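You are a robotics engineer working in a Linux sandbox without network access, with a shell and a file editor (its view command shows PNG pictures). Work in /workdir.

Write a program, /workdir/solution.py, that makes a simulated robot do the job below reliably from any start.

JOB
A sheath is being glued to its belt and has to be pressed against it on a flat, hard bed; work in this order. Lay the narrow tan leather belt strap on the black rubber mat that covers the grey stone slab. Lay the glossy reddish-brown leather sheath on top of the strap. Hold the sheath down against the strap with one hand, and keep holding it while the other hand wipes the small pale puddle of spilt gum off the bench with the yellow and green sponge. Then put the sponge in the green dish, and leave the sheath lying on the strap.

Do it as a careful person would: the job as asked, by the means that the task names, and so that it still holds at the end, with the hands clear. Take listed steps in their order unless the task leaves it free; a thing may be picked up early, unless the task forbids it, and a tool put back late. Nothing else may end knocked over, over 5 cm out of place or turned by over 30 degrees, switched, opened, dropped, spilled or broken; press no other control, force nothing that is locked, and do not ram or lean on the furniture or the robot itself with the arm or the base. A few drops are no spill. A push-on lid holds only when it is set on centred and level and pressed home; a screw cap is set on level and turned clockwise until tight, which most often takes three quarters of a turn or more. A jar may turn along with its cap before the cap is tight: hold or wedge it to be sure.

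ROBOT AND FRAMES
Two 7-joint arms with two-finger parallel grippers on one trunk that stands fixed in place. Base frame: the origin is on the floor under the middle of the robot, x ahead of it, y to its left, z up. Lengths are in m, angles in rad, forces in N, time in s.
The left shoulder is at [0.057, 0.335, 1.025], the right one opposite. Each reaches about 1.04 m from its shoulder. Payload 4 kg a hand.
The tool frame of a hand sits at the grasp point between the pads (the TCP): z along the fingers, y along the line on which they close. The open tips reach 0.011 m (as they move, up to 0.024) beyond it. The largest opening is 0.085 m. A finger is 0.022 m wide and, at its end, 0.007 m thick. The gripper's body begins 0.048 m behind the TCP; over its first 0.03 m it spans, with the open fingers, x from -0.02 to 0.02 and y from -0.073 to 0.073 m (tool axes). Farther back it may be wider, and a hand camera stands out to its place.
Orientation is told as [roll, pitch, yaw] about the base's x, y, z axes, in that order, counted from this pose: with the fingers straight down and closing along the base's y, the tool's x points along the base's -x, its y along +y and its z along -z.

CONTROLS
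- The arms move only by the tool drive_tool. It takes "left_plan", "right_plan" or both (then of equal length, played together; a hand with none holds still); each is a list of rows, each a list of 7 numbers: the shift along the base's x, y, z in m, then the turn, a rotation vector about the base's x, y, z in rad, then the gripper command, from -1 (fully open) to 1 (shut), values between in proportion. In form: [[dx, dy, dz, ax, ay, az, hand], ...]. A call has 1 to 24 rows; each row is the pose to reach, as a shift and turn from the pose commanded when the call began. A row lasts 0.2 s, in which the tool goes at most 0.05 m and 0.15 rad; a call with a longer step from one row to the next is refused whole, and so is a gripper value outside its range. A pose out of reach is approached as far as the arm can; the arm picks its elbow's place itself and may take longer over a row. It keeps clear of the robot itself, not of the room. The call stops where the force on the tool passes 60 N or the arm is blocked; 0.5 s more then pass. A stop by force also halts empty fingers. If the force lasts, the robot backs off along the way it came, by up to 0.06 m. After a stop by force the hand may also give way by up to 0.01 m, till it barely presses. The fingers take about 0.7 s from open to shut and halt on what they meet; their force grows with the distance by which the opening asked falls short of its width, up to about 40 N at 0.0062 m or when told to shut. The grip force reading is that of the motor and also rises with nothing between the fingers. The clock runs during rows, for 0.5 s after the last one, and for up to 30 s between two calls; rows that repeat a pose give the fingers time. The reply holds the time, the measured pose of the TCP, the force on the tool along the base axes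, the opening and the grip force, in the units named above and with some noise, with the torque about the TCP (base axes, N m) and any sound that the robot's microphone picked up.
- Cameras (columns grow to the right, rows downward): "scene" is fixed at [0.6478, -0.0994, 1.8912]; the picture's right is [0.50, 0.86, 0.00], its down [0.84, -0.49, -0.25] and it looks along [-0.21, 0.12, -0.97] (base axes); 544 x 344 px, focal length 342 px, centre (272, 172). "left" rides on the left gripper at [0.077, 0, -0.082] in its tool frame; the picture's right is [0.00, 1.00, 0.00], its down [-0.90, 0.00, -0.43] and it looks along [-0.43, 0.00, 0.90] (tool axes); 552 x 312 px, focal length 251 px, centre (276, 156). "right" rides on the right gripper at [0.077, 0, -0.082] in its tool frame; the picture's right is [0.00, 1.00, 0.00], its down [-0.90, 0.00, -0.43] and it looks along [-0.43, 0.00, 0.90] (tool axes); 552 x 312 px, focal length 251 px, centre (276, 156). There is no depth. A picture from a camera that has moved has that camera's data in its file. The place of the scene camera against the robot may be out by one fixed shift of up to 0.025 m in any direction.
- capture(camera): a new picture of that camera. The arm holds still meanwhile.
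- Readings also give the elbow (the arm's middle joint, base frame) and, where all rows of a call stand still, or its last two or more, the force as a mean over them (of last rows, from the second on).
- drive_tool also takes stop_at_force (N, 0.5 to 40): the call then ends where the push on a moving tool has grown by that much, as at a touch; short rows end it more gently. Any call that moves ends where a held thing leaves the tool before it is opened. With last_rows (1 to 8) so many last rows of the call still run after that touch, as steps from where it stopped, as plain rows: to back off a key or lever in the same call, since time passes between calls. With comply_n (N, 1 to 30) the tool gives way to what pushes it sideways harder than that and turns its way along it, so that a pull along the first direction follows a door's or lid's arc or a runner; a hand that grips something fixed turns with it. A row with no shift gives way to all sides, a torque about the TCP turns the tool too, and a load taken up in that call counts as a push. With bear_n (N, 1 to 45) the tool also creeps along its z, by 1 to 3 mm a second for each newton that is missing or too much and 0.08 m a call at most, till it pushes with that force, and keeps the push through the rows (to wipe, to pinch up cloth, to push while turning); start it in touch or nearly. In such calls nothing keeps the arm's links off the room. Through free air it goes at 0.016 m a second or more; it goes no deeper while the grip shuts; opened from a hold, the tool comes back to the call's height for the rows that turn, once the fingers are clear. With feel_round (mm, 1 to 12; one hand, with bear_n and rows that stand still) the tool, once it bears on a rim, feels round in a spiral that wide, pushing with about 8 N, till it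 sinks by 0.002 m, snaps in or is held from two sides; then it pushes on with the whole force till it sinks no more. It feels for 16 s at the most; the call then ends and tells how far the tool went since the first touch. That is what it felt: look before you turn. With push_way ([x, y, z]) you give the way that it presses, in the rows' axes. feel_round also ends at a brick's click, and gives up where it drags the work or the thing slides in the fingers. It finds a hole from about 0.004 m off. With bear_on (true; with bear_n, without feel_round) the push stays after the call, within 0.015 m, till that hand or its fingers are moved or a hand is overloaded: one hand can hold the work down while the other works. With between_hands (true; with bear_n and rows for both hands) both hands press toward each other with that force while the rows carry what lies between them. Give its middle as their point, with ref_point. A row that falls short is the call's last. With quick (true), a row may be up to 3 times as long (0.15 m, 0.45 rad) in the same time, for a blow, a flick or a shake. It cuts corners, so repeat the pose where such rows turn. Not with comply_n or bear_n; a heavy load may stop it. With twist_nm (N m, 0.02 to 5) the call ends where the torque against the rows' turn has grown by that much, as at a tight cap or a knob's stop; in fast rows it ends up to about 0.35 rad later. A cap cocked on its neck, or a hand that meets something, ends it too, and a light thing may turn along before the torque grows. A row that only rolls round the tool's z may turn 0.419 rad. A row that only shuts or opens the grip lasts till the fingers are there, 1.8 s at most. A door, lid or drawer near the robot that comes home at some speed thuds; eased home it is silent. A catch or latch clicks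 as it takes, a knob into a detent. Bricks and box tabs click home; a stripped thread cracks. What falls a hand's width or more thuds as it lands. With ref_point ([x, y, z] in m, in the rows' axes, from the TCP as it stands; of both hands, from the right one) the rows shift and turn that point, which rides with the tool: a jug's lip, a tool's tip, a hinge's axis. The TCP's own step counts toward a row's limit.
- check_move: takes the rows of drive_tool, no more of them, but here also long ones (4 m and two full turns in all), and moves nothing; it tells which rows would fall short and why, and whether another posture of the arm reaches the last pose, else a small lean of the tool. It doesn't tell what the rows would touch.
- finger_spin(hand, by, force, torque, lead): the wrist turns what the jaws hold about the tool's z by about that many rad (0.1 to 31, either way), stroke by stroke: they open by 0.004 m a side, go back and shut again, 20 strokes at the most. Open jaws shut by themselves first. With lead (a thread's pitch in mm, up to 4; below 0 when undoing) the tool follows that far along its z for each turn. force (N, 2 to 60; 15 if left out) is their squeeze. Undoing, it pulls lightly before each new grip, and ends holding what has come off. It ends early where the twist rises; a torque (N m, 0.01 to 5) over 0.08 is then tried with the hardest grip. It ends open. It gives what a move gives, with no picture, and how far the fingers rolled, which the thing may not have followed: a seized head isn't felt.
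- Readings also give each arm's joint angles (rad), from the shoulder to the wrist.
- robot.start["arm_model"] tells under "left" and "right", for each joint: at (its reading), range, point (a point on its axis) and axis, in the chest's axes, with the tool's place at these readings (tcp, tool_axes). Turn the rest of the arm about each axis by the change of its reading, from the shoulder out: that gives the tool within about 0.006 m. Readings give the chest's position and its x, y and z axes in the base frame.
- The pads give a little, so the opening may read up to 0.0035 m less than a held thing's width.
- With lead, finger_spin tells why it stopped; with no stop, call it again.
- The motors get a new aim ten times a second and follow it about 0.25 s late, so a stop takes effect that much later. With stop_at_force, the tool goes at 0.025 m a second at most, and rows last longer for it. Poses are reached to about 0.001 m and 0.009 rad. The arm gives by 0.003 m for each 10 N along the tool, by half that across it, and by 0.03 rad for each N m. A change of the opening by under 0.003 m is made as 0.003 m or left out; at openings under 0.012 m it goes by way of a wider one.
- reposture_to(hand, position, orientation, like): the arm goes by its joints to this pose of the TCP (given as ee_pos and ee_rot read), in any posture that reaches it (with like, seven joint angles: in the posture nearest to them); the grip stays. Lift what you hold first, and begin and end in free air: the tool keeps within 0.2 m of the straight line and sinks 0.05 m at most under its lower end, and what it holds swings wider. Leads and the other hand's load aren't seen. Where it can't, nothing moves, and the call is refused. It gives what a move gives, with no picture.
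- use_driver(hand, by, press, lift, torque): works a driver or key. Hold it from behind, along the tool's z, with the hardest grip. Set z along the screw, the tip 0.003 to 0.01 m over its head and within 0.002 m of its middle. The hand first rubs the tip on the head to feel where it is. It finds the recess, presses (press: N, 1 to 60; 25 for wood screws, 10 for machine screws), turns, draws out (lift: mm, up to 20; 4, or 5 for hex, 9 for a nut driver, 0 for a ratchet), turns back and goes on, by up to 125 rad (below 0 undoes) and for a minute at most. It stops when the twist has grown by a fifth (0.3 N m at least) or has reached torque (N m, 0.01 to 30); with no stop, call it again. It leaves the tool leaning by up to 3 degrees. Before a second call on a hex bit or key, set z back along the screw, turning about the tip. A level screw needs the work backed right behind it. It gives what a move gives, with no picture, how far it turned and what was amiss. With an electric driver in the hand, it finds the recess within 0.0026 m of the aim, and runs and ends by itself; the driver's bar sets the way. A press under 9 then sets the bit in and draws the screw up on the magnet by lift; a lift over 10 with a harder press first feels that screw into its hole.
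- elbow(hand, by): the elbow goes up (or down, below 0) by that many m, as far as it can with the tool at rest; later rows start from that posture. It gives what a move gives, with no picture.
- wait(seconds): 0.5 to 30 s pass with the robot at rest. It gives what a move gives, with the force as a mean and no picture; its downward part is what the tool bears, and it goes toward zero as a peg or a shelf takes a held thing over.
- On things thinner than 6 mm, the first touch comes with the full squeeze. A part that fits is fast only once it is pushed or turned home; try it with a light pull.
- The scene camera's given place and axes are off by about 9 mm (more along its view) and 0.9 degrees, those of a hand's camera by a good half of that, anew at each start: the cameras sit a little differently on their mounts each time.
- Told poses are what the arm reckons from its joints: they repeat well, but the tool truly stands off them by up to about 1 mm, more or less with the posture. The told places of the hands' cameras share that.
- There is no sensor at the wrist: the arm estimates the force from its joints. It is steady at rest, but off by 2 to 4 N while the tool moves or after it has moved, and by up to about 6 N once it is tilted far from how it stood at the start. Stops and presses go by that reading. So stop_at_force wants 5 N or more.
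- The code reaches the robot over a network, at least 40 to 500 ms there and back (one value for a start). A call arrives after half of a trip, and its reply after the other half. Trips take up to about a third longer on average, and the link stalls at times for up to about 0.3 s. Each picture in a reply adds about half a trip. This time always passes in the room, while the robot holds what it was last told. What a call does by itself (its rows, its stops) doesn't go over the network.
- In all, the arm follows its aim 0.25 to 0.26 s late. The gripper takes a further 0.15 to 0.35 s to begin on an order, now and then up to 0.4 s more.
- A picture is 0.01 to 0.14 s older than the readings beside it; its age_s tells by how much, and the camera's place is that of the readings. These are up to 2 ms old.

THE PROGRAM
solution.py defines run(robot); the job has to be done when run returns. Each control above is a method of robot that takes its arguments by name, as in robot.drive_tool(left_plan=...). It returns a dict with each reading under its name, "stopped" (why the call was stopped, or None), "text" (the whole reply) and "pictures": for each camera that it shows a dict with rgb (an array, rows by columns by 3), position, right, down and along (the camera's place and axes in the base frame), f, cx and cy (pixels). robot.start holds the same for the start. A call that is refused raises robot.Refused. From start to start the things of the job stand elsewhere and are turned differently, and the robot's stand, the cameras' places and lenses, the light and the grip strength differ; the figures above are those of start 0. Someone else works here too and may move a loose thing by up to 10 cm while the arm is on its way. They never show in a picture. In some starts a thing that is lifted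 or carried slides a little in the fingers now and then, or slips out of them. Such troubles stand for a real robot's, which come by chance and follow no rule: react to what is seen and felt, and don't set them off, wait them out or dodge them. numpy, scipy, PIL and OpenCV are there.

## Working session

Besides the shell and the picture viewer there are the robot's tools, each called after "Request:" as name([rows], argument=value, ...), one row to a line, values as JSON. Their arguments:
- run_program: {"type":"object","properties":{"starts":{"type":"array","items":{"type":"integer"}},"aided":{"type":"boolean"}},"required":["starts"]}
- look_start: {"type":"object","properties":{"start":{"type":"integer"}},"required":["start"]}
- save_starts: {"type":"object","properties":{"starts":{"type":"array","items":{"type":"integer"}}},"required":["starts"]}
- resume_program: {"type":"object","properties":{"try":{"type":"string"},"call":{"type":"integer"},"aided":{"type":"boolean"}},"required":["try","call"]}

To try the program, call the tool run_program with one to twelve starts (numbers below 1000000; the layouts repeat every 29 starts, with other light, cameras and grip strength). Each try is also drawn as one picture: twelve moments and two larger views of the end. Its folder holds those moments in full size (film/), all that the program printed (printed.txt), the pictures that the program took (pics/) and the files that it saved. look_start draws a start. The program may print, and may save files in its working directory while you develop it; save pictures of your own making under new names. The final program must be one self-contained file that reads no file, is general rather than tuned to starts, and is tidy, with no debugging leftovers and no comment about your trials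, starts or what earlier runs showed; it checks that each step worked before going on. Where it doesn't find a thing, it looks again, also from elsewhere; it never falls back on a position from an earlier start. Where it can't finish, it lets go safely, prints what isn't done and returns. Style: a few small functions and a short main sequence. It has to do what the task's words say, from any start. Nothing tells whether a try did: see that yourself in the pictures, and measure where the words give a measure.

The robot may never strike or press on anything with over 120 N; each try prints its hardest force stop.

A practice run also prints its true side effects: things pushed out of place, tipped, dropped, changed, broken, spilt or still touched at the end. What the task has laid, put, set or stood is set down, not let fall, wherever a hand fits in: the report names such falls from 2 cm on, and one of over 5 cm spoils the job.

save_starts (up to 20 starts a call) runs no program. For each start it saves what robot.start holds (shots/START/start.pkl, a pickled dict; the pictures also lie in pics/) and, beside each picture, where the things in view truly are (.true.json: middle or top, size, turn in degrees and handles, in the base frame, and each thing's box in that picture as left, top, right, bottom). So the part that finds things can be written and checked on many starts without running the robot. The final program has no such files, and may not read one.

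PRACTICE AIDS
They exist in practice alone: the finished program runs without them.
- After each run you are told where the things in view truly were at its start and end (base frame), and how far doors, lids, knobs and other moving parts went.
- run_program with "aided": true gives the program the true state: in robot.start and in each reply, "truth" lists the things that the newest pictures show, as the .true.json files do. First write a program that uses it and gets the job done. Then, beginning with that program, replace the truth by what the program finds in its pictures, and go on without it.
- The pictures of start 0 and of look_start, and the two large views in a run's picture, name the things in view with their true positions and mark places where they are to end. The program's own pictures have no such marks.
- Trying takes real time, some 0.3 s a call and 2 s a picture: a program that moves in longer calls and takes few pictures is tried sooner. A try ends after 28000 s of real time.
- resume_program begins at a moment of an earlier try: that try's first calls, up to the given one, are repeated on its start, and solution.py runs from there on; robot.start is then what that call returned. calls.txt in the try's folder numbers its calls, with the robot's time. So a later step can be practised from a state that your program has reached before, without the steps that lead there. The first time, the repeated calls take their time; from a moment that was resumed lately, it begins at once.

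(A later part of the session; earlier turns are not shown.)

```bash
cd /workdir && cat build.sh && wc -l src/*.py && cat src/a_see.py
```

```text
#!/bin/bash
cd /workdir; cat src/a_see.py src/b_move.py src/c_job.py > solution.py
[ "$1" = final ] || cat src/z_debug.py "${@:2}" >> solution.py
python3 -c "import ast;ast.parse(open('solution.py').read())"; wc -l solution.py
  271 src/a_see.py
  134 src/b_move.py
  337 src/c_job.py
   15 src/x_cling.py
   16 src/x_drag.py
   17 src/x_drop.py
   16 src/x_gum.py
   16 src/x_rel.py
   49 src/z_debug.py
  871 total
"""Lay the strap on the mat and the sheath on the strap, hold the sheath down with the right
hand while the left one wipes up the gum, and put the sponge in the dish.

A pose is [x, y, z, heading, lean, roll]. The heading is the way to the hand's camera; the
lean tips the fingers forward along the heading, the roll to its left.
"""
from collections import namedtuple
from itertools import product

import cv2
import numpy as np
from scipy.spatial.transform import Rotation

Kind = namedtuple("Kind", "name length width height corner")
Spot = namedtuple("Spot", "xy heading level")  # level: the height of what a thing lies on

STRAP = Kind("strap", 0.221, 0.025, 0.0035, 0.004)
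SHEATH = Kind("sheath", 0.217, 0.041, 0.017, 0.020)
SPONGE = Kind("sponge", 0.090, 0.060, 0.032, 0.008)
DISH = Kind("dish", 0.130, 0.130, 0.024, 0.065)
SLAB = Kind("slab", 0.390, 0.300, 0.041, 0.0)
GUM = Kind("gum", 0.046, 0.046, 0.0, 0.023)

# The openings to come down with, to ask for, and as read when held; the tips' height over the ground;
# the largest tilts; the height over the bench at which the thing is carried.
Grip = namedtuple("Grip", "open shut held clearance lean roll lift")
GRIPS = {STRAP: Grip(0.044, 0.0, 0.025, 0.0, 0.35, 0.0, 0.066),
         SHEATH: Grip(0.062, 0.0, 0.043, 0.0, 0.45, 0.0, 0.066),
         SPONGE: Grip(0.085, 0.040, 0.039, 0.010, 0.6, 0.35, 0.044)}

HOLD_FORCE = 15
WIPE_FORCE = 6
ARM_SPAN = 0.72  # from shoulder to wrist, with a little to spare
HOVER = 0.08  # the TCP's height over the ground from which the hand comes down on a thing
MOST_HANG = 0.04  # no more is allowed for a drooping load, so that it never has far to fall
BENCH = 0.910
BED = BENCH + SLAB.height
FRONT = 0.40  # things on the bench lie farther ahead than this
WIDE = 0.085  # the largest opening
CAMERA_PLACE = np.array([0.077, 0, -0.082])  # of a hand's camera, in the tool frame
CAMERA_AXES = np.array([[0, 1, 0], [-0.903, 0, -0.43], [-0.43, 0, 0.903]])


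def along(heading):
    return np.array([np.cos(heading), np.sin(heading)])


def across(heading):
    return along(heading + np.pi / 2)


def ramp(value, zero, one):
    return np.clip((value - zero) / (one - zero), 0, 1)


def box(*spans):
    return np.array(list(product(*spans)))


def tip_reach(gap):
    """How far the finger tips stand out beyond the TCP at this opening."""
    return np.sqrt(0.057**2 - (gap / 2 - 0.006) ** 2) - 0.033


# ---------------------------------------------------------------- seeing

def colours(picture):
    """Log red/green, log green/blue and log brightness of each pixel."""
    log = np.log(cv2.GaussianBlur(np.float32(picture["rgb"]), (0, 0), 1.0) + 6)
    return np.dstack([log[..., 0] - log[..., 1], log[..., 1] - log[..., 2], log.mean(2)])


def wood_colour(picture):
    """The colour of the bench in this camera; all other colours are told against it."""
    pixels = colours(picture).reshape(-1, 3)
    warm = pixels[(abs(pixels[:, 0] - 0.35) < 0.25) & (abs(pixels[:, 1] - 0.5) < 0.32)]
    return np.median(warm[warm[:, 2] >= np.percentile(warm[:, 2], 35)], axis=0)


def hand_pixels(picture, points, mount):
    """Where points in the tool frame show in the camera of that hand, shifted by mount."""
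    d = (points - CAMERA_PLACE) @ CAMERA_AXES.T - mount
    return d[..., :2] / d[..., 2:] * picture["f"] + [picture["cx"] - 0.5, picture["cy"] - 0.5]


def hand_mask(picture, mount, gap, load=()):
    """The pixels that the fingers hide, and a load given by its corners in the tool frame."""
    y, tip = gap / 2, tip_reach(gap)
    finger = [box((-0.011, 0.011), (y, y + 0.007), (tip - 0.04, tip)),
              box((-0.011, 0.011), (y, y + 0.016), (tip - 0.05, tip - 0.014)),
              box((-0.02, 0.016), (y, 0.05 + y / 2), (-0.06, tip - 0.046))]
    mask = np.zeros(picture["rgb"].shape[:2], np.uint8)
    for corners, side in product([*finger, *load], (-1, 1)):
        pixels = hand_pixels(picture, corners * [1, side, 1], mount)
        cv2.fillConvexPoly(mask, cv2.convexHull(np.int32(pixels)), 1)
    return cv2.dilate(mask, np.ones((9, 9)))


def fit_mount(picture, gap):
    """The shift of a hand's camera that puts the pads' edges where they show against the wood.

    Gives the contrast along these edges and the shift, in the camera's axes."""
    y, tip = gap / 2, tip_reach(gap)
    corners = np.array([[0.011, y + 0.007, tip - 0.01], [0.011, y + 0.007, tip], [0.011, y, tip],
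                        [-0.011, y, tip], [-0.011, y, tip - 0.032]])
    edges = np.linspace(corners[:-1], corners[1:], 9)[1:-1]
    outward = 0.001 * np.array([[0, 1, 0], [0.8, 0, 1], [0, -0.5, 1], [-1, -0.7, 0]])
    rgb = cv2.GaussianBlur(np.float32(picture["rgb"]), (0, 0), 1.0)
    warm = rgb[..., 0] - rgb[..., 2]
    warm = ramp(warm, 0, np.percentile(warm, 75) + 10)
    best = np.zeros(3)
    for step, count in ((0.0015, 10), (0.0003, 6)):
        mounts = best + step * box(*[range(-count, count + 1)] * 3)
        contrast = -400 * (mounts**2).sum(1)
        for side, way in product((-1, 1), repeat=2):
            points = (edges + way * outward).reshape(-1, 3) * [1, side, 1]
            pixels = np.float32(hand_pixels(picture, points, mounts[:, None]))
            contrast += way * cv2.remap(warm, pixels, None, cv2.INTER_LINEAR, borderMode=cv2.BORDER_REPLICATE).mean(1) / 2
        best = mounts[contrast.argmax()]
    return contrast.max(), best


class View:
    """A picture, with its colours and the mask of what the hand does not hide in it."""

    def __init__(self, picture, wood, eye, hidden=None):
        self.picture, self.eye = picture, eye
        self.red, self.yellow, self.light = np.moveaxis(colours(picture) - wood, 2, 0)
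        self.seen = np.ones_like(self.red) if hidden is None else np.float32(hidden == 0)
        self.wood = ramp(abs(self.red - 0.02), 0.2, 0.15) * ramp(abs(self.yellow - 0.03), 0.3, 0.22) * ramp(self.light, -1.0, -0.8)

    def round_about(self, value, weight):
        """The weighted mean of a value within a few centimetres of each pixel."""
        sigma = 0.04 * self.picture["f"] / (self.eye[2] - BENCH)
        return cv2.GaussianBlur(value * weight, (0, 0), sigma) / (cv2.GaussianBlur(weight, (0, 0), sigma) + 1e-3)

    def against_wood(self, value):
        """A colour value less its mean on the wood round about, which follows light and shade."""
        return value - self.round_about(value, self.wood * self.seen)

    def likeness(self, kind, level=BENCH):
        """How much each pixel looks like that kind of thing, from 0 to 1."""
        red, yellow, light = self.red, self.yellow, self.light
        if kind is STRAP:
            pink = ramp(self.against_wood(red - 0.37 * yellow + 0.12 * light), 0.015, 0.045)
            alone = ramp(self.round_about(self.wood, self.seen), 0.6, 0.5) if level == BED else 0
            return self.wood * ramp(red, -0.09, -0.05) * np.maximum(pink, alone)
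        if kind is SHEATH:
            return ramp(red - 0.4 * yellow, 0.17, 0.3) * ramp(red, -0.02, 0.1)
        if kind is SPONGE:
            return ramp(red, -0.28, -0.42) * ramp(yellow - red, 0.3, 0.48)
        if kind is DISH:
            return np.maximum(ramp(red, -0.22, -0.36), 0.5 * ramp(red, -0.12, -0.2) * ramp(light, -0.3, 0))
        if kind is SLAB:
            return ramp(yellow, -0.25, -0.35) * ramp(light, 0.1, -0.1)
        pale = self.against_wood(yellow)
        return ramp(pale, -0.11, -0.2) * ramp(light, -0.7, -0.45) * ramp(red, -0.33, -0.25)

    def plan(self, image, spot, half, step):
        """The image as seen from straight above, so many steps either way along and across a spot's heading."""
        p = self.picture
        lens = np.array([p["f"] * p["right"] + (p["cx"] - 0.5) * p["along"],
                         p["f"] * p["down"] + (p["cy"] - 0.5) * p["along"], p["along"]])
        u, v = along(spot.heading) * step, across(spot.heading) * step
        grid = np.array([[*u, 0], [*v, 0], np.r_[spot.xy - half[0] * u - half[1] * v, spot.level] - self.eye]).T
        return cv2.warpPerspective(np.float32(image), lens @ grid, (2 * half[0] + 1, 2 * half[1] + 1),
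                                   flags=cv2.INTER_LINEAR | cv2.WARP_INVERSE_MAP)

    def sweep(self, image, weights, spot, reach, step):
        """The weighted sum over the image's plan, for each shift of the weights by up to reach steps from a spot."""
        plan = self.plan(image, spot, [size // 2 + reach for size in weights.shape[::-1]], step)
        return cv2.matchTemplate(plan, np.float32(weights), cv2.TM_CCORR)


def shifts(spot, reach, step):
    """The points of a plan round a spot, and their distances from it."""
    u, v = np.meshgrid(*[np.arange(-reach, reach + 1) * step] * 2)
    return spot.xy + u[..., None] * along(spot.heading) + v[..., None] * across(spot.heading), np.hypot(u, v)


def outline(kind, step, margin=0.0, past_ends=0.0):
    """A thing's footprint as a mask, grown by a margin all round and by more past its ends."""
    x, y = (np.arange(-(n := int(half / step)), n + 1) * step for half in (kind.length / 2 + 0.06, kind.width / 2 + 0.02))
    dx = abs(x)[None, :] - kind.length / 2 - past_ends + kind.corner
    dy = abs(y)[:, None] - kind.width / 2 + kind.corner
    distance = np.hypot(dx.clip(0), dy.clip(0)) + np.maximum(dx, dy).clip(None, 0) - kind.corner
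    return ramp(distance - margin, step / 2, -step / 2)


def best_fit(view, images, kind, near, radius, headings, step, slab):
    """Slide a thing's outline over the view: it should be filled with its colour, its surround not.

    Gives the best fit's score, the share of it that is in sight, and its spot."""
    past_ends = 0.04 if kind is SHEATH else 0  # its black band could pass for its end
    inside, around = outline(kind, step), outline(kind, step, 0.016, past_ends) - outline(kind, step, 0.005)
    inside, around = inside / inside.sum(), around / around.sum() * {SLAB: 1, SHEATH: 4}.get(kind, 2)
    top, reach, fits = near.level + kind.height * (0.6 if kind is SHEATH else 1), int(radius / step), []
    for heading in headings:
        centre = Spot(near.xy, heading, top)
        share = view.sweep(images[1], inside, centre, reach, step)
        score = view.sweep(images[0], 2 * inside - around, centre, reach, step) - share
        xy, distance = shifts(centre, reach, step)
        score[(distance > radius) | ~may_lie(slab, kind, Spot(xy, heading, near.level))] = -9
        best = np.unravel_index((score - min(0.15 / radius, 1.2) * distance).argmax(), score.shape)
        fits.append((score[best], share[best], Spot(xy[best], heading, near.level)))
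    return max(fits, key=lambda fit: fit[0])


def find(view, kind, near, radius, slab=None):
    """The spot of a thing within that radius of a point, on the bench or on the slab, or None."""
    best, found, turned = 0, None, kind.length > kind.width
    for level in (BENCH, BED) if kind in (STRAP, SHEATH) else (BENCH,):
        like = view.likeness(kind, level)
        telling = np.maximum(like, view.wood) if kind in (SHEATH, DISH, SLAB) else 1  # gloss or a thing on top tells nothing
        images = like * view.seen, telling * view.seen
        headings = np.radians(np.arange(-90, 90, 5)) if turned else [0.0]
        *_, rough = best_fit(view, images, kind, Spot(near, 0, level), radius, headings, 0.004, slab)
        headings = rough.heading + np.radians(np.arange(-4, 4.1, 0.5)) if turned else [0.0]
        score, share, spot = best_fit(view, images, kind, rough, 0.015, headings, 0.002 if kind is SLAB else 0.001, slab)
        if share > 0.28 and score > max(0.3 * share, best):
            best, found = score, spot
    return found


def slab_inset(slab, xy):
    """How far a point lies inside the slab's edge."""
    return np.minimum(SLAB.length / 2 - abs((xy - slab.xy) @ along(slab.heading)),
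                      SLAB.width / 2 - abs((xy - slab.xy) @ across(slab.heading)))


def end_insets(slab, kind, spot):
    return [slab_inset(slab, spot.xy + way * kind.length / 2 * along(spot.heading)) for way in (-1, 1)]


def may_lie(slab, kind, spot):
    """Whether a thing at that spot has an end over the slab or over the bench, as its level has it."""
    ends = end_insets(slab, kind, spot) if slab and kind is not SLAB else (-1, -1)
    return (spot.xy[..., 0] > FRONT) & (np.maximum(*ends) > 0.02 if spot.level == BED else np.minimum(*ends) < 0.02)


def leans(slab, kind, spot):
    """Whether a thing juts so far over the slab's edge that its outer end may be down on the bench."""
    ends = end_insets(slab, kind, spot)
    return max(ends) > -0.01 and min(ends) < -0.04


def same_place(a, b, lengthwise, sideways, turn):
    shift = a.xy - b.xy
    return (abs(shift @ along(b.heading)) < lengthwise and abs(shift @ across(b.heading)) < sideways
            and abs(np.sin(a.heading - b.heading)) < turn)


def abreast(spot, xy):
    """The spot, slid along its heading till it is abreast of a point."""
    return spot._replace(xy=spot.xy + along(spot.heading) * ((xy - spot.xy) @ along(spot.heading)))


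def in_line(seen, laid):
    """A seen spot, set on the line along which the hand has laid the thing if the two agree.

    The fingers centre what they lay, which tells its line better than a camera does."""
    return abreast(laid, seen.xy) if same_place(seen, laid, 0.05, 0.007, 0.05) else seen


def clear_spot(view, bare, wish, width):
    """The spot nearest to the wished one where a strip of that width has only bare pixels under it."""
    reach, step = 50, 0.004
    strip = np.ones((int(width / step) | 1, int((STRAP.length + 0.04) / step) | 1))
    xy, distance = shifts(wish, reach, step)
    merit = view.sweep(bare, strip / strip.size, wish, reach, step) - 0.3 * distance
    return wish._replace(xy=xy.reshape(-1, 2)[merit.argmax()])
```

```bash
cd /workdir && cat src/b_move.py src/c_job.py
```

```text
# ---------------------------------------------------------------- moving

class Unfinished(Exception):
    """A step can't be done."""


class Retry(Exception):
    """A step has gone wrong in a way that a new try may mend."""


def axes(pose):
    """The tool's axes in the base frame, as columns."""
    return Rotation.from_euler("ZYX", [pose[3], -pose[4], pose[5]]).as_matrix() * [1, -1, -1]


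def at_height(pose, z):
    return np.r_[pose[:2], z, pose[3:]]


class Hand:
    """One arm with its gripper and camera."""

    def __init__(self, robot, side, readings):
        self.robot, self.side, self.readings = robot, side, readings
        self.sign = 1 if side == "left" else -1
        self.shoulder = np.array([0.06, 0.334 * self.sign, 1.025])
        self.gap = WIDE
        self.load = None  # the kind of thing held
        self.last = STRAP  # the kind of thing that the fingers last closed on
        self.hang = 0.0  # how far its underside is below the TCP
        self.ahead = 0.0  # how far its middle is ahead of the TCP
        self.misses = 0  # grasps that have failed in a row
        self.wood = wood_colour(robot.start["pictures"][side])
        self.contrast, self.mount = fit_mount(robot.start["pictures"][side], WIDE)

    def read(self, name):
        return np.array(self.readings[f"{self.side}_{name}"])

    def pose(self):
        turn = Rotation.from_euler("xyz", self.read("ee_rot")) * Rotation.from_euler("z", np.pi)
        heading, pitch, roll = turn.as_euler("ZYX")
        lowest = -np.pi - 0.5 * self.sign  # the wrist's range is centred on the arm's direction
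        return np.r_[self.read("ee_pos"), lowest + (heading - lowest) % (2 * np.pi), -pitch, roll]

    def facing(self, spot):
        """The spot's heading or its reverse: the one that points away from the shoulder."""
        away = np.arctan2(*(spot.xy - self.shoulder[:2])[::-1])
        return away + (spot.heading - away + np.pi / 2) % np.pi - np.pi / 2

    def stretch(self, pose):
        """From the shoulder to the wrist at that pose."""
        return pose[:3] - 0.31 * axes(pose)[:, 2] - self.shoulder

    def reaches(self, pose):
        return np.linalg.norm(self.stretch(pose)) < ARM_SPAN

    def within_reach(self, pose):
        """The pose, drawn toward the shoulder as far as needed."""
        while not self.reaches(pose):
            pose = pose - np.r_[0.01 * self.stretch(pose)[:2], 0, 0, 0, 0]
        return pose

    def drive(self, path, **options):
        """Play a list of poses. Tells whether a touch that was asked for has ended it."""
        for first in range(0, len(path), 22):
            now = path[first - 1] if first else self.pose()
            rows = [[*(pose[:3] - now[:3]), *Rotation.from_matrix(axes(pose) @ axes(now).T).as_rotvec(),
                     1 - 2 * self.gap / WIDE] for pose in path[first:first + 22]]
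            self.readings.update(self.robot.drive_tool(**{f"{self.side}_plan": np.array(rows).tolist()}, **options))
            stopped = self.readings["stopped"]
            if self.load and not self.grips(self.load):
                name, self.load = self.load.name, None
                raise Retry(f"the {name} has slipped from the fingers")
            if stopped and "stop_at_force" in options and "as was asked" in stopped:
                return True
            if stopped:
                raise Retry(stopped)
        if np.linalg.norm(self.pose()[:3] - path[-1][:3]) > 0.025:
            raise Retry(f"the {self.side} hand has fallen short")
        return False

    def go(self, *poses, step=0.04, **options):
        """Move through the poses along straight lines, by at most step in a row."""
        path = [self.pose()]
        for pose in poses:
            change = pose - path[-1]
            rows = max(np.linalg.norm(change[:3]) / step, np.linalg.norm(change[3:], 1) / 0.13)
            path += list(np.linspace(path[-1], pose, int(rows) + 2)[1:])
        return self.drive(path[1:], **options)

    def set_gap(self, gap):
        self.gap = gap
        self.drive([self.pose()] * 2)

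    def grips(self, kind):
        return self.read("grasp_force") > 3 and abs(self.read("finger_gap") - GRIPS[kind].held) < 0.009

    def grasp(self, kind):
        """Close the fingers. Tells whether they hold that kind of thing."""
        self.set_gap(GRIPS[kind].shut)
        self.last, self.load = kind, kind if self.grips(kind) else None
        return self.load is kind

    def rise(self, z):
        pose = self.pose()
        if pose[2] < z - 0.005:
            self.go(self.within_reach(at_height(pose, z)), step=0.02)

    def lower(self, pose, past):
        """Sink gently to the pose and that far past it, or to a touch. Gives the height above the pose."""
        for _ in range(2):
            touched = self.go(at_height(pose, pose[2] - past), step=0.004, stop_at_force=7)
            if not touched or self.pose()[2] < pose[2] + 0.004:
                break
        return self.pose()[2] - pose[2]

    def park(self):
        self.rise(1.06)
        self.go(np.array([0.37, 0.48 if self.side == "left" else -0.25, 1.16, 0, 0, 0]))

    def look(self):
        self.readings.update(self.robot.capture(camera=self.side))
        picture, gap, load = self.readings["pictures"][self.side], self.read("finger_gap"), []
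        if self.load:
            length, width, height = np.array(self.load[1:4]) + [0.03, 0.015, 0.006]
            corners = box((self.ahead - length / 2, self.ahead + length / 2), (0, width / 2), (-self.hang, height - self.hang))
            load = [corners @ axes([0, 0, 0, 0, self.pose()[4], 0])]
        elif gap > 0.04:
            self.contrast, self.mount = max(fit_mount(picture, gap), (self.contrast, self.mount), key=lambda fit: fit[0])
        eye = self.read("ee_pos") + axes(self.pose()) @ (CAMERA_PLACE + self.mount @ CAMERA_AXES)
        self.view = View(picture, self.wood, eye, hand_mask(picture, self.mount, gap, load))
        return self.view


# ---------------------------------------------------------------- handling things

def guesses(hand, spots, kind):
    """Places to look for a thing: where it last was, where the scene camera shows it, then all along the bench."""
    if kind in spots:
        yield spots[kind]
        if not hand.load:
            hand.park()
    picture = hand.robot.capture(camera="scene")["pictures"]["scene"]
    spot = find(View(picture, wood_colour(picture), picture["position"]), kind, np.array([0.55, 0.05]), 0.55, spots.get(SLAB))
    if spot:
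        yield spot
    for y, x in product((0.1, 0.35, -0.05) if hand.side == "left" else (0.0, -0.25, 0.22), (0.52, 0.68)):
        yield Spot(np.array([x, y]), 0.0, BENCH)


def look_down(hand, spot, height=0.19):
    """Take a picture from above a spot, past the load, or from as near as the arm reaches."""
    heading, lean = hand.facing(spot), hand.pose()[4] if hand.load else 0.42
    hand.rise(BED + 0.06)
    hand.gap = hand.gap if hand.load else WIDE
    x, y = spot.xy - 0.05 * along(heading) + (0.1 * across(heading) if hand.load else 0)
    y = max(y, hand.readings["right_ee_pos"][1] + 0.22) if hand.side == "left" else y
    hand.go(hand.within_reach(np.array([x, y, spot.level + height, heading, lean, 0])))
    return hand.look()


def locate(hand, spots, kind):
    """Find a thing with the hand's camera and note its spot."""
    for guess in guesses(hand, spots, kind):
        for _ in range(2):
            spot = find(look_down(hand, guess, 0.28 if kind is SLAB else 0.19), kind, guess.xy, 0.25, spots.get(SLAB))
            if spot is None:
                break
            if same_place(spot, guess, 0.07, 0.07, 0.4):
                spots[kind] = spot
                return spot
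            guess = spot
    raise Unfinished(f"the {kind.name} is not to be found")


def close_in(hand, spots, kind, pose_for):
    """Go to the pose for a thing's spot and look at it again, till it lies where it was expected."""
    for _ in range(4):
        expected = spots[kind]
        hand.go(pose_for(expected), step=0.03)
        spot = find(hand.look(), kind, expected.xy, 0.13, spots[SLAB])
        if spot and same_place(spot, expected, 0.025, 0.012, 0.15):
            return abreast(spot, expected.xy)  # from so near, its ends don't both show
        spots[kind] = spot or expected
        if not (spot and hand.load):
            locate(hand, spots, kind)
    raise Retry(f"the {kind.name} does not stay in one place")


def carry_height(hand, level=BENCH):
    """The TCP's height at which the load just clears what lies in its way."""
    return hand.hang + max(BENCH + GRIPS[hand.load].lift, level + 0.022)


def grip_pose(hand, kind, spot):
    """The most upright pose over a thing's middle that the hand reaches, or None."""
    grip = GRIPS[kind]
    leans, rolls = np.arange(0, grip.lean + 0.01, 0.025), np.arange(-grip.roll, grip.roll + 0.01, 0.025)
    for lean, roll in sorted(product(leans, rolls), key=lambda tilt: tilt[0] ** 2 + 12 * tilt[1] ** 2):
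        pose = np.r_[spot.xy, spot.level + HOVER, hand.facing(spot), lean, roll]
        if hand.reaches(pose):
            return pose


def tips_below(pose, gap):
    """How far the lowest corner of the finger tips is below the TCP."""
    return -(box((-0.011, 0.011), (-gap / 2, gap / 2), [tip_reach(gap)]) @ axes(pose)[2]).min()


def drag_clear(hand, view, kind, spot):
    """Press the shut fingers on a flat thing and draw it over the bench, toward its barer side."""
    bare = view.plan(view.wood * view.seen, spot, (20, 20), 0.004)
    way = np.sign(bare[21:].sum() - bare[:20].sum()) * across(spot.heading)
    hand.lower(at_height(hand.pose(), BENCH + kind.height + tips_below(hand.pose(), 0)), 0.005)
    hand.go(hand.pose() + np.r_[0.03 * way, 0, 0, 0, 0], step=0.006, bear_n=8, push_way=[0, 0, -1])


def pick(hand, spots, kind):
    """Take a thing by its middle, or after a miss nearer to one end, and lift it."""
    def over(spot):
        pose = grip_pose(hand, kind, spot._replace(xy=spot.xy - hand.ahead * along(hand.facing(spot))))
        if pose is None:
            raise Retry(f"the {kind.name} is out of the {hand.side} hand's reach")
        hand.gap = grip.open
        return pose

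    grip = GRIPS[kind]
    hand.ahead = kind.length * (0, 0.25, -0.25)[hand.misses % 3]
    spot = close_in(hand, spots, kind, over)
    view, above, leaning = hand.view, over(spot), leans(spots[SLAB], kind, spot)
    ground = BENCH if leaning else spot.level
    hand.go(above)
    seat = at_height(above, ground + tips_below(above, grip.held) + grip.clearance)
    if grip.clearance:
        high = hand.lower(seat, 0)
    else:  # a flat thing: feel for what it lies on, and allow for the tips growing as they close
        growth = tips_below(above, grip.held) - tips_below(above, grip.open)
        high = hand.lower(seat, growth + 0.01) + growth
        hand.go(at_height(hand.pose(), seat[2] + high + 0.0003))
    last_seen = find(hand.look(), kind, spot.xy, 0.11, spots[SLAB])
    if last_seen and not leaning and not same_place(last_seen, spot, 0.03, 0.015, 0.3):
        raise Retry(f"the {kind.name} has been moved")
    hand.hang = min(hand.pose()[2] - ground, MOST_HANG)
    hand.misses = 0 if hand.grasp(kind) else hand.misses + 1
    if hand.misses:
        if high > 0.006 and spot.level == BENCH and not (leaning or grip.clearance):  # a finger stood on a neighbour
            drag_clear(hand, view, kind, spot)
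        raise Retry(f"the fingers have missed the {kind.name}")
    hand.rise(carry_height(hand, spot.level))


def carry_pose(hand, spot, aside=0.0):
    """The pose that holds the load level over a spot, or that far to the left of it."""
    heading = hand.facing(spot)
    xy = spot.xy + aside * across(heading) - hand.ahead * along(heading)
    return np.r_[xy, carry_height(hand, spot.level), heading, hand.pose()[4], 0]


def release(hand):
    """Open the fingers and draw them up. A sponge that clings to them is gripped again."""
    hand.load = None
    hand.set_gap(max(hand.gap, GRIPS[hand.last].open))
    hand.rise(hand.pose()[2] + 0.045)
    if hand.last is SPONGE:
        hand.grasp(SPONGE)


def set_down(hand, spots, spot):
    """Carry the load over a spot, lower it till it rests there, and let go."""
    kind, above = hand.load, carry_pose(hand, spot)
    hand.go(above, step=0.03)
    if hand.lower(at_height(above, spot.level + hand.hang), 0.025) > 0.014:
        raise Retry(f"the {kind.name} has met something on its way down")
    spots[kind] = spot
    release(hand)
    if hand.load:
        raise Retry(f"the {kind.name} has clung to a finger")


def lay_ready(hand, spots, kind):
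    """Lay a thing flat on bare bench near the slab."""
    wish = Spot(spots[SLAB].xy + [-0.08, SLAB.width / 2 + 0.18], 0.0, BENCH)
    view = look_down(hand, wish, 0.24)
    ready = clear_spot(view, view.wood * view.seen * (1 - view.likeness(GUM)), wish, 0.10)
    if not hand.load:
        pick(hand, spots, kind)
    set_down(hand, spots, ready)
    hand.park()


def fetch(right, left, spots, kind):
    """Get a thing into the right hand. If it lies too far off, the left hand first lays it ready."""
    if right.load:
        return
    if left.load or grip_pose(right, kind, locate(right, spots, kind)) is None:
        right.park()
        lay_ready(left, spots, kind)
    pick(right, spots, kind)


def bring_in(right, slab):
    """Carry the load end first along the slab's near part, till it has room to turn over the mat."""
    pose = right.pose()
    middle = pose[:2] + right.ahead * along(pose[3])
    lane, gate = slab.xy + [-0.08, (SLAB.width + right.load.length) / 2]
    if min(end_insets(slab, right.load, Spot(middle, pose[3], BED))) < -0.04:
        pose = carry_pose(right, Spot(np.array([lane, min(middle[1], gate)]), slab.heading + np.pi / 2, BED))
    if middle[1] > slab.xy[1]:
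        right.go(pose, np.r_[[lane, slab.xy[1] - 0.05] - right.ahead * along(pose[3]), pose[2:]], step=0.03)


def persist(step, hands, *arguments):
    """Do a step; after a mishap, clear the hands and begin it anew."""
    for _ in range(12):
        try:
            return step(*arguments)
        except Retry as mishap:
            print(f"trying again: {mishap}")
            for hand in hands:
                if hand.load:
                    hand.rise(carry_height(hand))
                elif hand.pose()[2] < 1.08:
                    release(hand)
            if len(hands) == 2 and not hands[0].load:
                hands[0].park()
    raise Unfinished("too many tries have failed")


# ---------------------------------------------------------------- the job

def lay_strap(right, left, spots):
    """Lay the strap on a bare part of the mat, near its middle."""
    if "bed" not in spots:
        slab = locate(right, spots, SLAB)
        view = right.view
        bare = np.maximum(view.likeness(SLAB) * ramp(view.red, -0.4, -0.3), 1 - view.seen)
        spots["bed"] = clear_spot(view, bare, Spot(slab.xy - [0.02, 0.02], slab.heading, BED), 0.16)
    fetch(right, left, spots, STRAP)
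    bring_in(right, spots[SLAB])
    set_down(right, spots, spots["bed"])
    strap = locate(right, spots, STRAP)
    if not same_place(strap, spots["bed"], 0.035, 0.02, 0.2):
        raise Retry("the strap does not lie where it should")
    spots[STRAP] = in_line(strap, spots["bed"])


def sheath_on_strap(right, spots):
    return same_place(locate(right, spots, SHEATH), spots[STRAP], 0.03, 0.007, 0.07)


def lay_sheath(right, left, spots):
    """Lay the sheath along the strap, middle on middle."""
    fetch(right, left, spots, SHEATH)
    bring_in(right, spots[SLAB])
    laid = spots[STRAP]
    strap = spots[STRAP] = in_line(close_in(right, spots, STRAP, lambda spot: carry_pose(right, spot, -0.07)), laid)
    set_down(right, spots, strap._replace(level=strap.level + STRAP.height))
    if not sheath_on_strap(right, spots):
        raise Retry("the sheath does not lie on the strap")


def hold_sheath(right, spots):
    """Press on the sheath's middle with the shut fingers, and keep the push on."""
    sheath = in_line(spots[SHEATH], spots[STRAP])
    top = np.r_[sheath.xy, BED + STRAP.height + SHEATH.height + tip_reach(0), right.facing(sheath), 0, 0]
    right.gap = 0.0
    right.go(at_height(top, top[2] + 0.04))
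    right.set_gap(0.0)
    if abs(right.lower(top, 0.01)) > 0.007:
        raise Retry("the fingers have missed the sheath's top")
    right.drive([right.pose()] * 8, bear_n=HOLD_FORCE, bear_on=True)


def keep_holding(right):
    """Make sure that the hand still presses."""
    for _ in range(3):
        right.readings.update(right.robot.wait(seconds=0.5))
        if right.read("contact_force")[2] > 0.6 * HOLD_FORCE:
            return
        right.drive([right.pose()] * 8, bear_n=HOLD_FORCE, bear_on=True)
    raise Unfinished("the sheath can't be held down")


def gum_left(left, gum):
    """Look from the side at the puddle's place. Gives the middle of what is left of it, or None."""
    left.rise(carry_height(left))
    left.go(carry_pose(left, gum, 0.11), step=0.03)
    view, reach, step = left.look(), 52, 0.001
    thick = view.likeness(GUM) * (view.against_wood(view.yellow) < -0.22) * view.seen
    pale = np.uint8(view.plan(thick, gum, (reach, reach), step) > 0.5)
    points = shifts(gum, reach, step)[0][cv2.morphologyEx(pale, cv2.MORPH_OPEN, np.ones((3, 3))) > 0]
    if len(points) > 25:
        return gum._replace(xy=points.mean(0))


def wipe_gum(right, left, spots):
    """Wipe to and fro over the puddle, alongside the slab, till none of it shows."""
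    if GUM not in spots:
        locate(left, spots, DISH)
        locate(left, spots, GUM)
    if not left.load:
        locate(left, spots, SPONGE)
        pick(left, spots, SPONGE)
    rest = gum = spots[GUM]._replace(heading=spots[SLAB].heading)
    for _ in range(4):
        keep_holding(right)
        above = carry_pose(left, rest)
        left.go(above, step=0.03)
        left.lower(at_height(above, BENCH + left.hang), 0.012)
        start = left.pose()
        strokes = [(0.035, 0), (-0.025, -0.012), (0.035, -0.012), (-0.025, 0.012), (0.035, 0.012), (0, 0)]
        left.go(*(start + np.r_[a * along(start[3]) + b * across(start[3]), 0, 0, 0, 0] for a, b in strokes * 2),
                step=0.016, bear_n=WIPE_FORCE, push_way=[0, 0, -1])
        rest = gum_left(left, gum)
        if rest is None:
            return
    print("not done in full: some gum still shows")


def stow_sponge(left, spots):
    """Set the sponge down in the middle of the dish."""
    if not left.load:
        locate(left, spots, SPONGE)
        pick(left, spots, SPONGE)
    dish = close_in(left, spots, DISH, lambda spot: carry_pose(left, spot, -0.1))
    set_down(left, spots, dish._replace(level=dish.level + 0.004))
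    dish = locate(left, spots, DISH)
    sponge = find(left.view, SPONGE, dish.xy, 0.1)
    if sponge is None or np.linalg.norm(sponge.xy - dish.xy) > 0.02:
        raise Retry("the sponge does not lie in the dish")


def leave_sheath(right, spots):
    """Take the hand off the sheath, and see that it stays on the strap."""
    right.rise(right.pose()[2] + 0.06)
    if not sheath_on_strap(right, spots):
        raise Unfinished("the sheath has shifted on the strap")


def clear_hands(hands):
    """Set down whatever is still held, and draw both hands back."""
    for hand in hands:
        try:
            if hand.load:
                hand.lower(at_height(hand.pose(), BENCH + hand.hang), 0.015)
                release(hand)
            hand.park()
        except (Retry, hand.robot.Refused) as trouble:
            print(f"the {hand.side} hand could not be drawn back: {trouble}")


def run(robot):
    readings, spots = dict(robot.start), {}
    left, right = Hand(robot, "left", readings), Hand(robot, "right", readings)
    steps = [("clear the view", [], left.park),
             ("lay the strap on the mat", [left, right], lay_strap, right, left, spots),
             ("lay the sheath on the strap", [left, right], lay_sheath, right, left, spots),
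             ("hold the sheath down", [right], hold_sheath, right, spots),
             ("wipe up the gum", [left], wipe_gum, right, left, spots),
             ("put the sponge in the dish", [left], stow_sponge, left, spots),
             ("leave the sheath on the strap", [right], leave_sheath, right, spots)]
    try:
        while steps:
            _, hands, step, *arguments = steps[0]
            persist(step, hands, *arguments)
            steps.pop(0)
    except (Unfinished, Retry, robot.Refused) as trouble:
        print(f"stopped, as {trouble}; not done: {', '.join(step[0] for step in steps)}")
    clear_hands([left, right])
```

```bash
cd /workdir && cat src/z_debug.py src/x_drop.py; cat tools/f.sh tools/edit.py tools/sum.py; ls runs | tail -30
```

```text
# ---- development only
import json as _json
np.set_printoptions(precision=3,suppress=True,linewidth=200)
_N={'strap':'leather strap','sheath':'russet sheath','sponge':'sponge','dish':'green dish','slab':'granite slab'}
_T={};_log=open('log.txt','w');_n=[0]
def _p(*a): print(*a,file=_log,flush=True)
class _Spy:
    def __init__(s,r): s._r=r;s.start=r.start;s.Refused=r.Refused
    def __getattr__(s,k):
        def f(**kw):
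            r=getattr(s._r,k)(**kw);_n[0]+=1
            for t in r.get('truth',[]) or []:_T[t['name']]=t
            if k=='drive_tool':
                h='left' if 'left_plan' in kw else 'right'
                _p(_n[0],'t%.0f'%r['time_s'],h[0],len(kw[h+'_plan']),np.array(r[h+'_ee_pos']).round(4).tolist(),'rot',np.round(r[h+'_ee_rot'],2).tolist(),'F',r[h+'_contact_force'],'gap',r[h+'_finger_gap'],r[h+'_grasp_force'],('hold%.0f'%r['right_contact_force'][2] if 'right_still pressing with' in r else ''),(r['stopped'] or '').replace('the force on the tool changed by as much as was asked; the commanded pose now lies on the row\'s line, as far along as the tool got','touch')[:150])
            elif k=='capture': _p(_n[0],'capture',kw['camera'])
            return r
        return f
_find=find;_fit=best_fit;_fits=[]
def best_fit(*a):
    r=_fit(*a);_fits.append(r);return r
import pickle as _pk
def find(view,kind,near,radius,slab=None):
    _fits.clear();f=_find(view,kind,near,radius,slab);o=''
    t=_T.get(_N.get(kind.name))
    _pk.dump(dict(args=view._args,kind=kind.name,near=near,radius=radius,slab=slab and tuple(slab),truth=t,found=f and tuple(f)),open('find_%03d_%s.pkl'%(_n[0],kind.name),'wb'))
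    if kind in (GUM,SPONGE) and f:
        g=view.plan(view.against_wood(view.yellow) if kind is GUM else view.yellow-view.red,Spot(f.xy,0,BENCH+kind.height),(10,10),.001);o='col %.2f '%np.median(g)
    if t and f:
        if 'yaw' in t:h=np.radians(t['yaw'])
        else:
            q=np.array(t['corners']);e=max(q[1]-q[0],q[2]-q[1],key=lambda v:np.hypot(*v[:2]));h=np.arctan2(e[1],e[0])
        if kind is DISH:h=0
        d=(f.xy-t['centre'][:2])*1000;o+='ERR %.1f %.1f %.1f'%(d@along(f.heading),d@across(f.heading),(np.degrees(f.heading-h)+90)%180-90)
    if t:o+=' true %s tilt %s'%(t['centre'],t.get('tilt'))
    _p('   FIND',kind.name,'scene' if view.picture['rgb'].shape[0]==344 else 'hand',None if f is None else '%s %.0f %.3f'%(f.xy,np.degrees(f.heading),f.level),' '.join('q%.2f/%.2f'%(a/max(b,.01),b) for a,b,_ in _fits[1::2]),o)
    return f
_vi=View.__init__
def _vinit(s,*a): _vi(s,*a);s._args=a
View.__init__=_vinit
_gl=gum_left
def gum_left(left,gum):
    r=_gl(left,gum);v=left.view;a=v.plan(v.against_wood(v.yellow)*v.seen,gum,(70,70),.001)
    _pk.dump(dict(args=v._args,gum=tuple(gum)),open('gum_%03d.pkl'%_n[0],'wb'))
    _p('   GUMLEFT',r,'min %.2f'%cv2.blur(a[18:-18,18:-18],(3,3)).min());return r
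_run=run
def run(robot): _run(_Spy(robot))
# development only: let go of the load on purpose somewhere along the carry, to practise picking it up again
_drive=Hand.drive;_st={}
def _d(s,path,**o):
    if 'rng' not in _st:
        _st['rng']=np.random.default_rng(int(abs(s.robot.start['pictures']['scene']['rgb'].astype(int).sum())));_st['left']={k:_DROPS[k.name] for k in GRIPS}
    if not s.load: _st['n']=None
    elif _st['left'][s.load] and 'stop_at_force' not in o and 'bear_n' not in o:
        if _st.get('n') is None: _st['n']=int(_st['rng'].integers(*_SPAN[s.load.name]))
        if len(path)>_st['n']:
            k=_st['n'];_st['left'][s.load]-=1;_st['n']=None
            if k>0:_drive(s,path[:k],**o)
            _p('   DROP',s.load.name,s.pose());s.gap=min(WIDE,GRIPS[s.load].held+0.03)
            return _drive(s,(path[k:k+2]+[path[min(k+1,len(path)-1)]]*3),**o)
        _st['n']-=len(path)
    return _drive(s,path,**o)
Hand.drive=_d
_DROPS={'strap':1,'sheath':2,'sponge':1};_SPAN={'strap':(19,23),'sheath':(19,23),'sponge':(4,34)}
grep -v "capture\| l 1 \[0.3[67]" $1/log.txt | sed 's/ tilt None//; s/stopped in row//; s/(right hand)//; s/; the commanded.*//; s/rot \[[^,]*, [^,]*,/h/; s/gap 0.0/g/' | cut -c1-130
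def sub(f,*pairs):
    f='/workdir/src/'+f;s=open(f).read()
    for a,b in pairs:
        assert s.count(a)==1,(f,a,s.count(a));s=s.replace(a,b)
    open(f,'w').write(s)
import sys,re,glob
for run in sys.argv[1:]:
    print('==',run,'|',open(run+'/printed.txt').read().strip().replace('\n',' / ')[:400])
    for l in open(run+'/log.txt'):
        if 'FIND' not in l: 
            if 'stopped' in l and 'touch' not in l: print('  ',l[:200].strip())
            continue
        m=re.search(r'ERR (\S+) (\S+) (\S+)',l);hand=' hand ' in l
        q=max(float(a) for a in re.findall(r'q(-?[\d.]+)/',l))
        c=re.search(r'col (\S+)',l)
        if 'None' in l.split('true')[0] or q<0.5 or (m and hand and (abs(float(m[1]))>12 or abs(float(m[2]))>4.5 or abs(float(m[3]))>2.5)) or (c and abs(float(c[1]))<(0.27 if 'gum' in l else 0.6)): print(l.rstrip()[:150])
017_start17
017_start18
017_start22
017_start23
017_start8
018_start23
019_start24
020_start17
020_start23
020_start25
020_start26
021_start101
021_start102
021_start103
021_start104
021_start105
021_start106
021_start107
021_start108
021_start109
021_start110
021_start111
021_start112
022_start111
023_start102
023_start111
023_start18
023_start27
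023_start28
023_start6
```

```bash
cd /workdir && bash tools/f.sh runs/023_start111 | head -80; cat runs/023_start111/printed.txt; ls runs/023_start111; cat tools/t8.py; cat src/x_drag.py
```

```text
1 t5 l 22 [0.3647, 0.4456, 1.1666] h 2.76] F [-1.6, -0.8, -0.2] g85 0.0  
2 t6 l 3 [0.37, 0.4806, 1.1599] h 3.14] F [-1.0, -1.1, 0.8] g85 0.0  
   FIND slab scene [ 0.68  -0.236] 0 0.910 q0.81/0.87 ERR 5.0 -6.0 0.0 true [0.675, -0.23, 0.927] tilt 0
4 t12 r 22 [0.5883, -0.2156, 1.1799] h -2.47] F [0.0, -1.0, -0.8] g85 0.1  
5 t14 r 6 [0.6305, -0.236, 1.1897] h -3.14] F [-1.6, -1.3, 1.6] g85 0.1  
   FIND slab hand [ 0.682 -0.232] 0 0.910 q0.87/0.83 ERR 7.0 -2.0 0.0 true [0.675, -0.23, 0.927] tilt 0
   FIND strap scene [0.614 0.105] 0 0.910 q0.72/1.00 q-0.33/1.00 ERR 5.0 -5.0 0.0 true [0.609, 0.11, 0.912] tilt 0
8 t18 r 9 [0.5637, 0.1057, 1.1003] h -3.14] F [-0.3, -0.4, -0.5] g85 0.0  
   FIND strap hand [0.61  0.109] 0 0.910 q0.90/1.00 q0.00/-0.00 ERR 1.0 -1.0 0.0 true [0.609, 0.11, 0.912] tilt 0
10 t21 r 4 [0.6099, 0.1078, 0.9892] h 3.14] F [-1.6, -0.7, -0.3] g441 0.1  
   FIND strap hand [0.61  0.109] 0 0.910 q0.84/0.99 q-0.06/0.00 ERR 1.0 -1.0 0.0 true [0.609, 0.11, 0.912] tilt 0
12 t23 r 1 [0.61, 0.1094, 0.9905] h 3.14] F [-2.0, -1.5, 0.9] g441 0.0  
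13 t27 r 17 [0.6102, 0.1092, 0.9339] h -3.14] F [-0.1, -1.7, 0.5] g441 0.1   17 : touch
14 t28 r 1 [0.6102, 0.1092, 0.9359] h -3.14] F [-0.4, -1.5, -0.8] g441 0.0  
   FIND strap hand [0.61  0.109] 0 0.910 q0.71/0.69 q0.00/-0.00 ERR 1.0 -1.0 0.5 true [0.609, 0.11, 0.912] tilt 0
16 t30 r 2 [0.6099, 0.1096, 0.936] h 3.14] F [-0.6, -0.8, -0.6] g25 40.5  
17 t32 r 4 [0.6052, 0.1049, 1.0016] h 3.14] F [-1.6, -1.5, -0.6] g 33.3   4 : the held thing left the tool
18 t34 r 2 [0.6052, 0.1049, 1.0016] h 3.14] F [-1.6, -1.5, -0.6] g441 0.0  
19 t35 r 3 [0.5905, 0.0921, 1.0458] h 3.14] F [-0.4, -0.7, 0.0] g441 0.0  
21 t38 r 2 [0.5599, 0.1089, 1.1003] h -3.14] F [-0.6, 0.4, 0.8] g85 0.0  
   FIND strap hand None q-0.00/0.00 q0.00/-0.00  true [0.605, 0.083, 0.922] tilt 90
23 t42 r 11 [0.371, -0.25, 1.1598] h 3.14] F [-0.5, -0.7, 2.4] g85 0.0  
   FIND strap scene None q0.00/-0.00 q-0.36/1.00  true [0.605, 0.083, 0.922] tilt 90
25 t45 r 7 [0.4699, 0.0014, 1.0994] h -3.14] F [-1.2, -1.0, -0.1] g85 0.1  
   FIND strap hand None q-0.00/0.00 q-0.00/0.00  true [0.605, 0.083, 0.922] tilt 90
27 t48 r 5 [0.6287, -0.0015, 1.1013] h 3.14] F [-1.7, -1.6, -0.6] g85 0.0  
   FIND strap hand None q0.00/-0.00 q-0.00/0.00  true [0.605, 0.083, 0.922] tilt 90
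29 t52 r 8 [0.4711, -0.2496, 1.0991] h 3.14] F [-1.1, 0.1, 0.8] g85 0.1  
   FIND strap hand None q-0.00/0.00 q-0.00/0.00  true [0.605, 0.083, 0.922] tilt 90
31 t55 r 4 [0.6284, -0.2502, 1.1006] h 3.14] F [-2.1, -2.0, 0.0] g85 0.0  
   FIND strap hand None q-0.00/0.00 q0.00/0.00  true [0.605, 0.083, 0.922] tilt 90
33 t60 r 13 [0.4717, 0.2199, 1.1006] h 3.14] F [-0.6, -0.7, 2.2] g85 0.0  
   FIND strap hand None q0.20/0.86 q-0.36/0.57  true [0.605, 0.083, 0.922] tilt 90
35 t63 r 4 [0.5745, 0.1528, 1.0986] h -3.14] F [-1.1, -1.0, 0.1] g85 0.0  
   FIND strap hand None q-0.00/0.00 q0.00/-0.00  true [0.605, 0.083, 0.922] tilt 90
38 t68 r 12 [0.3695, -0.2506, 1.1599] h 3.14] F [-0.8, -0.8, 1.5] g85 0.1  
trying again: the strap has slipped from the fingers
stopped, as the strap is not to be found; not done: lay the strap on the mat, lay the sheath on the strap, hold the sheath down, wipe up the gum, put the sponge in the dish, leave the sheath on the strap
calls.txt
film
film.png
find_003_slab.pkl
find_006_slab.pkl
find_007_strap.pkl
find_009_strap.pkl
find_011_strap.pkl
find_015_strap.pkl
find_022_strap.pkl
find_024_strap.pkl
find_026_strap.pkl
find_028_strap.pkl
find_030_strap.pkl
find_032_strap.pkl
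find_034_strap.pkl
find_036_strap.pkl
log.txt
pics
printed.txt
solution.py
import sys,os;sys.argv=['x'];sys.path.insert(0,'/workdir/tools')
exec(open('/workdir/tools/rg.py').read().split("if __name__")[0])
N={STRAP:'leather strap',SHEATH:'russet sheath',SPONGE:'sponge',DISH:'green dish',SLAB:'granite slab'}
def one(s):
    T=truth(s);p=load(f'shots/{s}/pics/000_scene.png');v=View(p,wood_colour(p),p['position']);o='%2d'%s
    c=np.array(T['pounding mat']['centre'][:2])+[.003,.005];slab=Spot(c,0.,BENCH)
    for k in (SLAB,STRAP,SHEATH,SPONGE,DISH,GUM):
        fits.clear();f=find(v,k,np.array([.55,.05]),.55,None if k is SLAB else slab);a,b,_=fits[1]
        t=c+[-.115,.252] if k is GUM else c if k is SLAB else T[N[k]]['centre'][:2] if N[k] in T else np.zeros(2)
        o+=' | %s %s q%.2f'%(k.name[:3],None if f is None else '%4d %4d'%tuple((f.xy-t)*1000),a/max(b,.01))
    return o
from multiprocessing import Pool
with Pool(2) as P:print('\n'.join(P.map(one,[int(d) for d in sorted(os.listdir('shots'),key=int)])))
def _mk(robot,side):
    h=Hand.__new__(Hand);h.robot,h.side,h.readings=robot,side,dict(robot.start)
    h.sign=1 if side=='left' else -1;h.shoulder=np.array([0.06,0.334*h.sign,1.025]);h.gap=WIDE;h.load=None;h.hang=h.ahead=0;h.misses=0
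    h.contrast,h.mount=0,np.zeros(3);return h
def _exp(robot):
    h=_mk(robot,'right');robot.capture(camera='scene');
    def tr(n):
        robot.capture(camera='scene');robot.capture(camera='right');t=_T[n];print(n,t['centre'],t.get('yaw'),t.get('tilt'),[ (k,_T[k]['centre']) for k in _T if 'pack' in k or k=='russet sheath']);return t
    for f in (4,8):
        h.go(at_height(h.pose(),1.1));t=tr('leather strap')
        level=BED if t['centre'][2]>.94 else BENCH
        spot=Spot(np.array(t['centre'][:2]),np.radians(t['yaw']),level);p=grip_pose(h,STRAP,spot);h.gap=0;h.go(p);h.set_gap(0)
        print('high',h.lower(at_height(p,level+.0035+tips_below(p,0)),.01))
        h.go(h.pose()-np.r_[0.03*across(p[3]),0,0,0,0],step=0.006,bear_n=f,push_way=[0,0,-1]);print(h.pose(),h.read('contact_force'))
        h.rise(1.05);h.gap=WIDE;tr('leather strap')
def run(robot): _exp(_Spy(robot))
```

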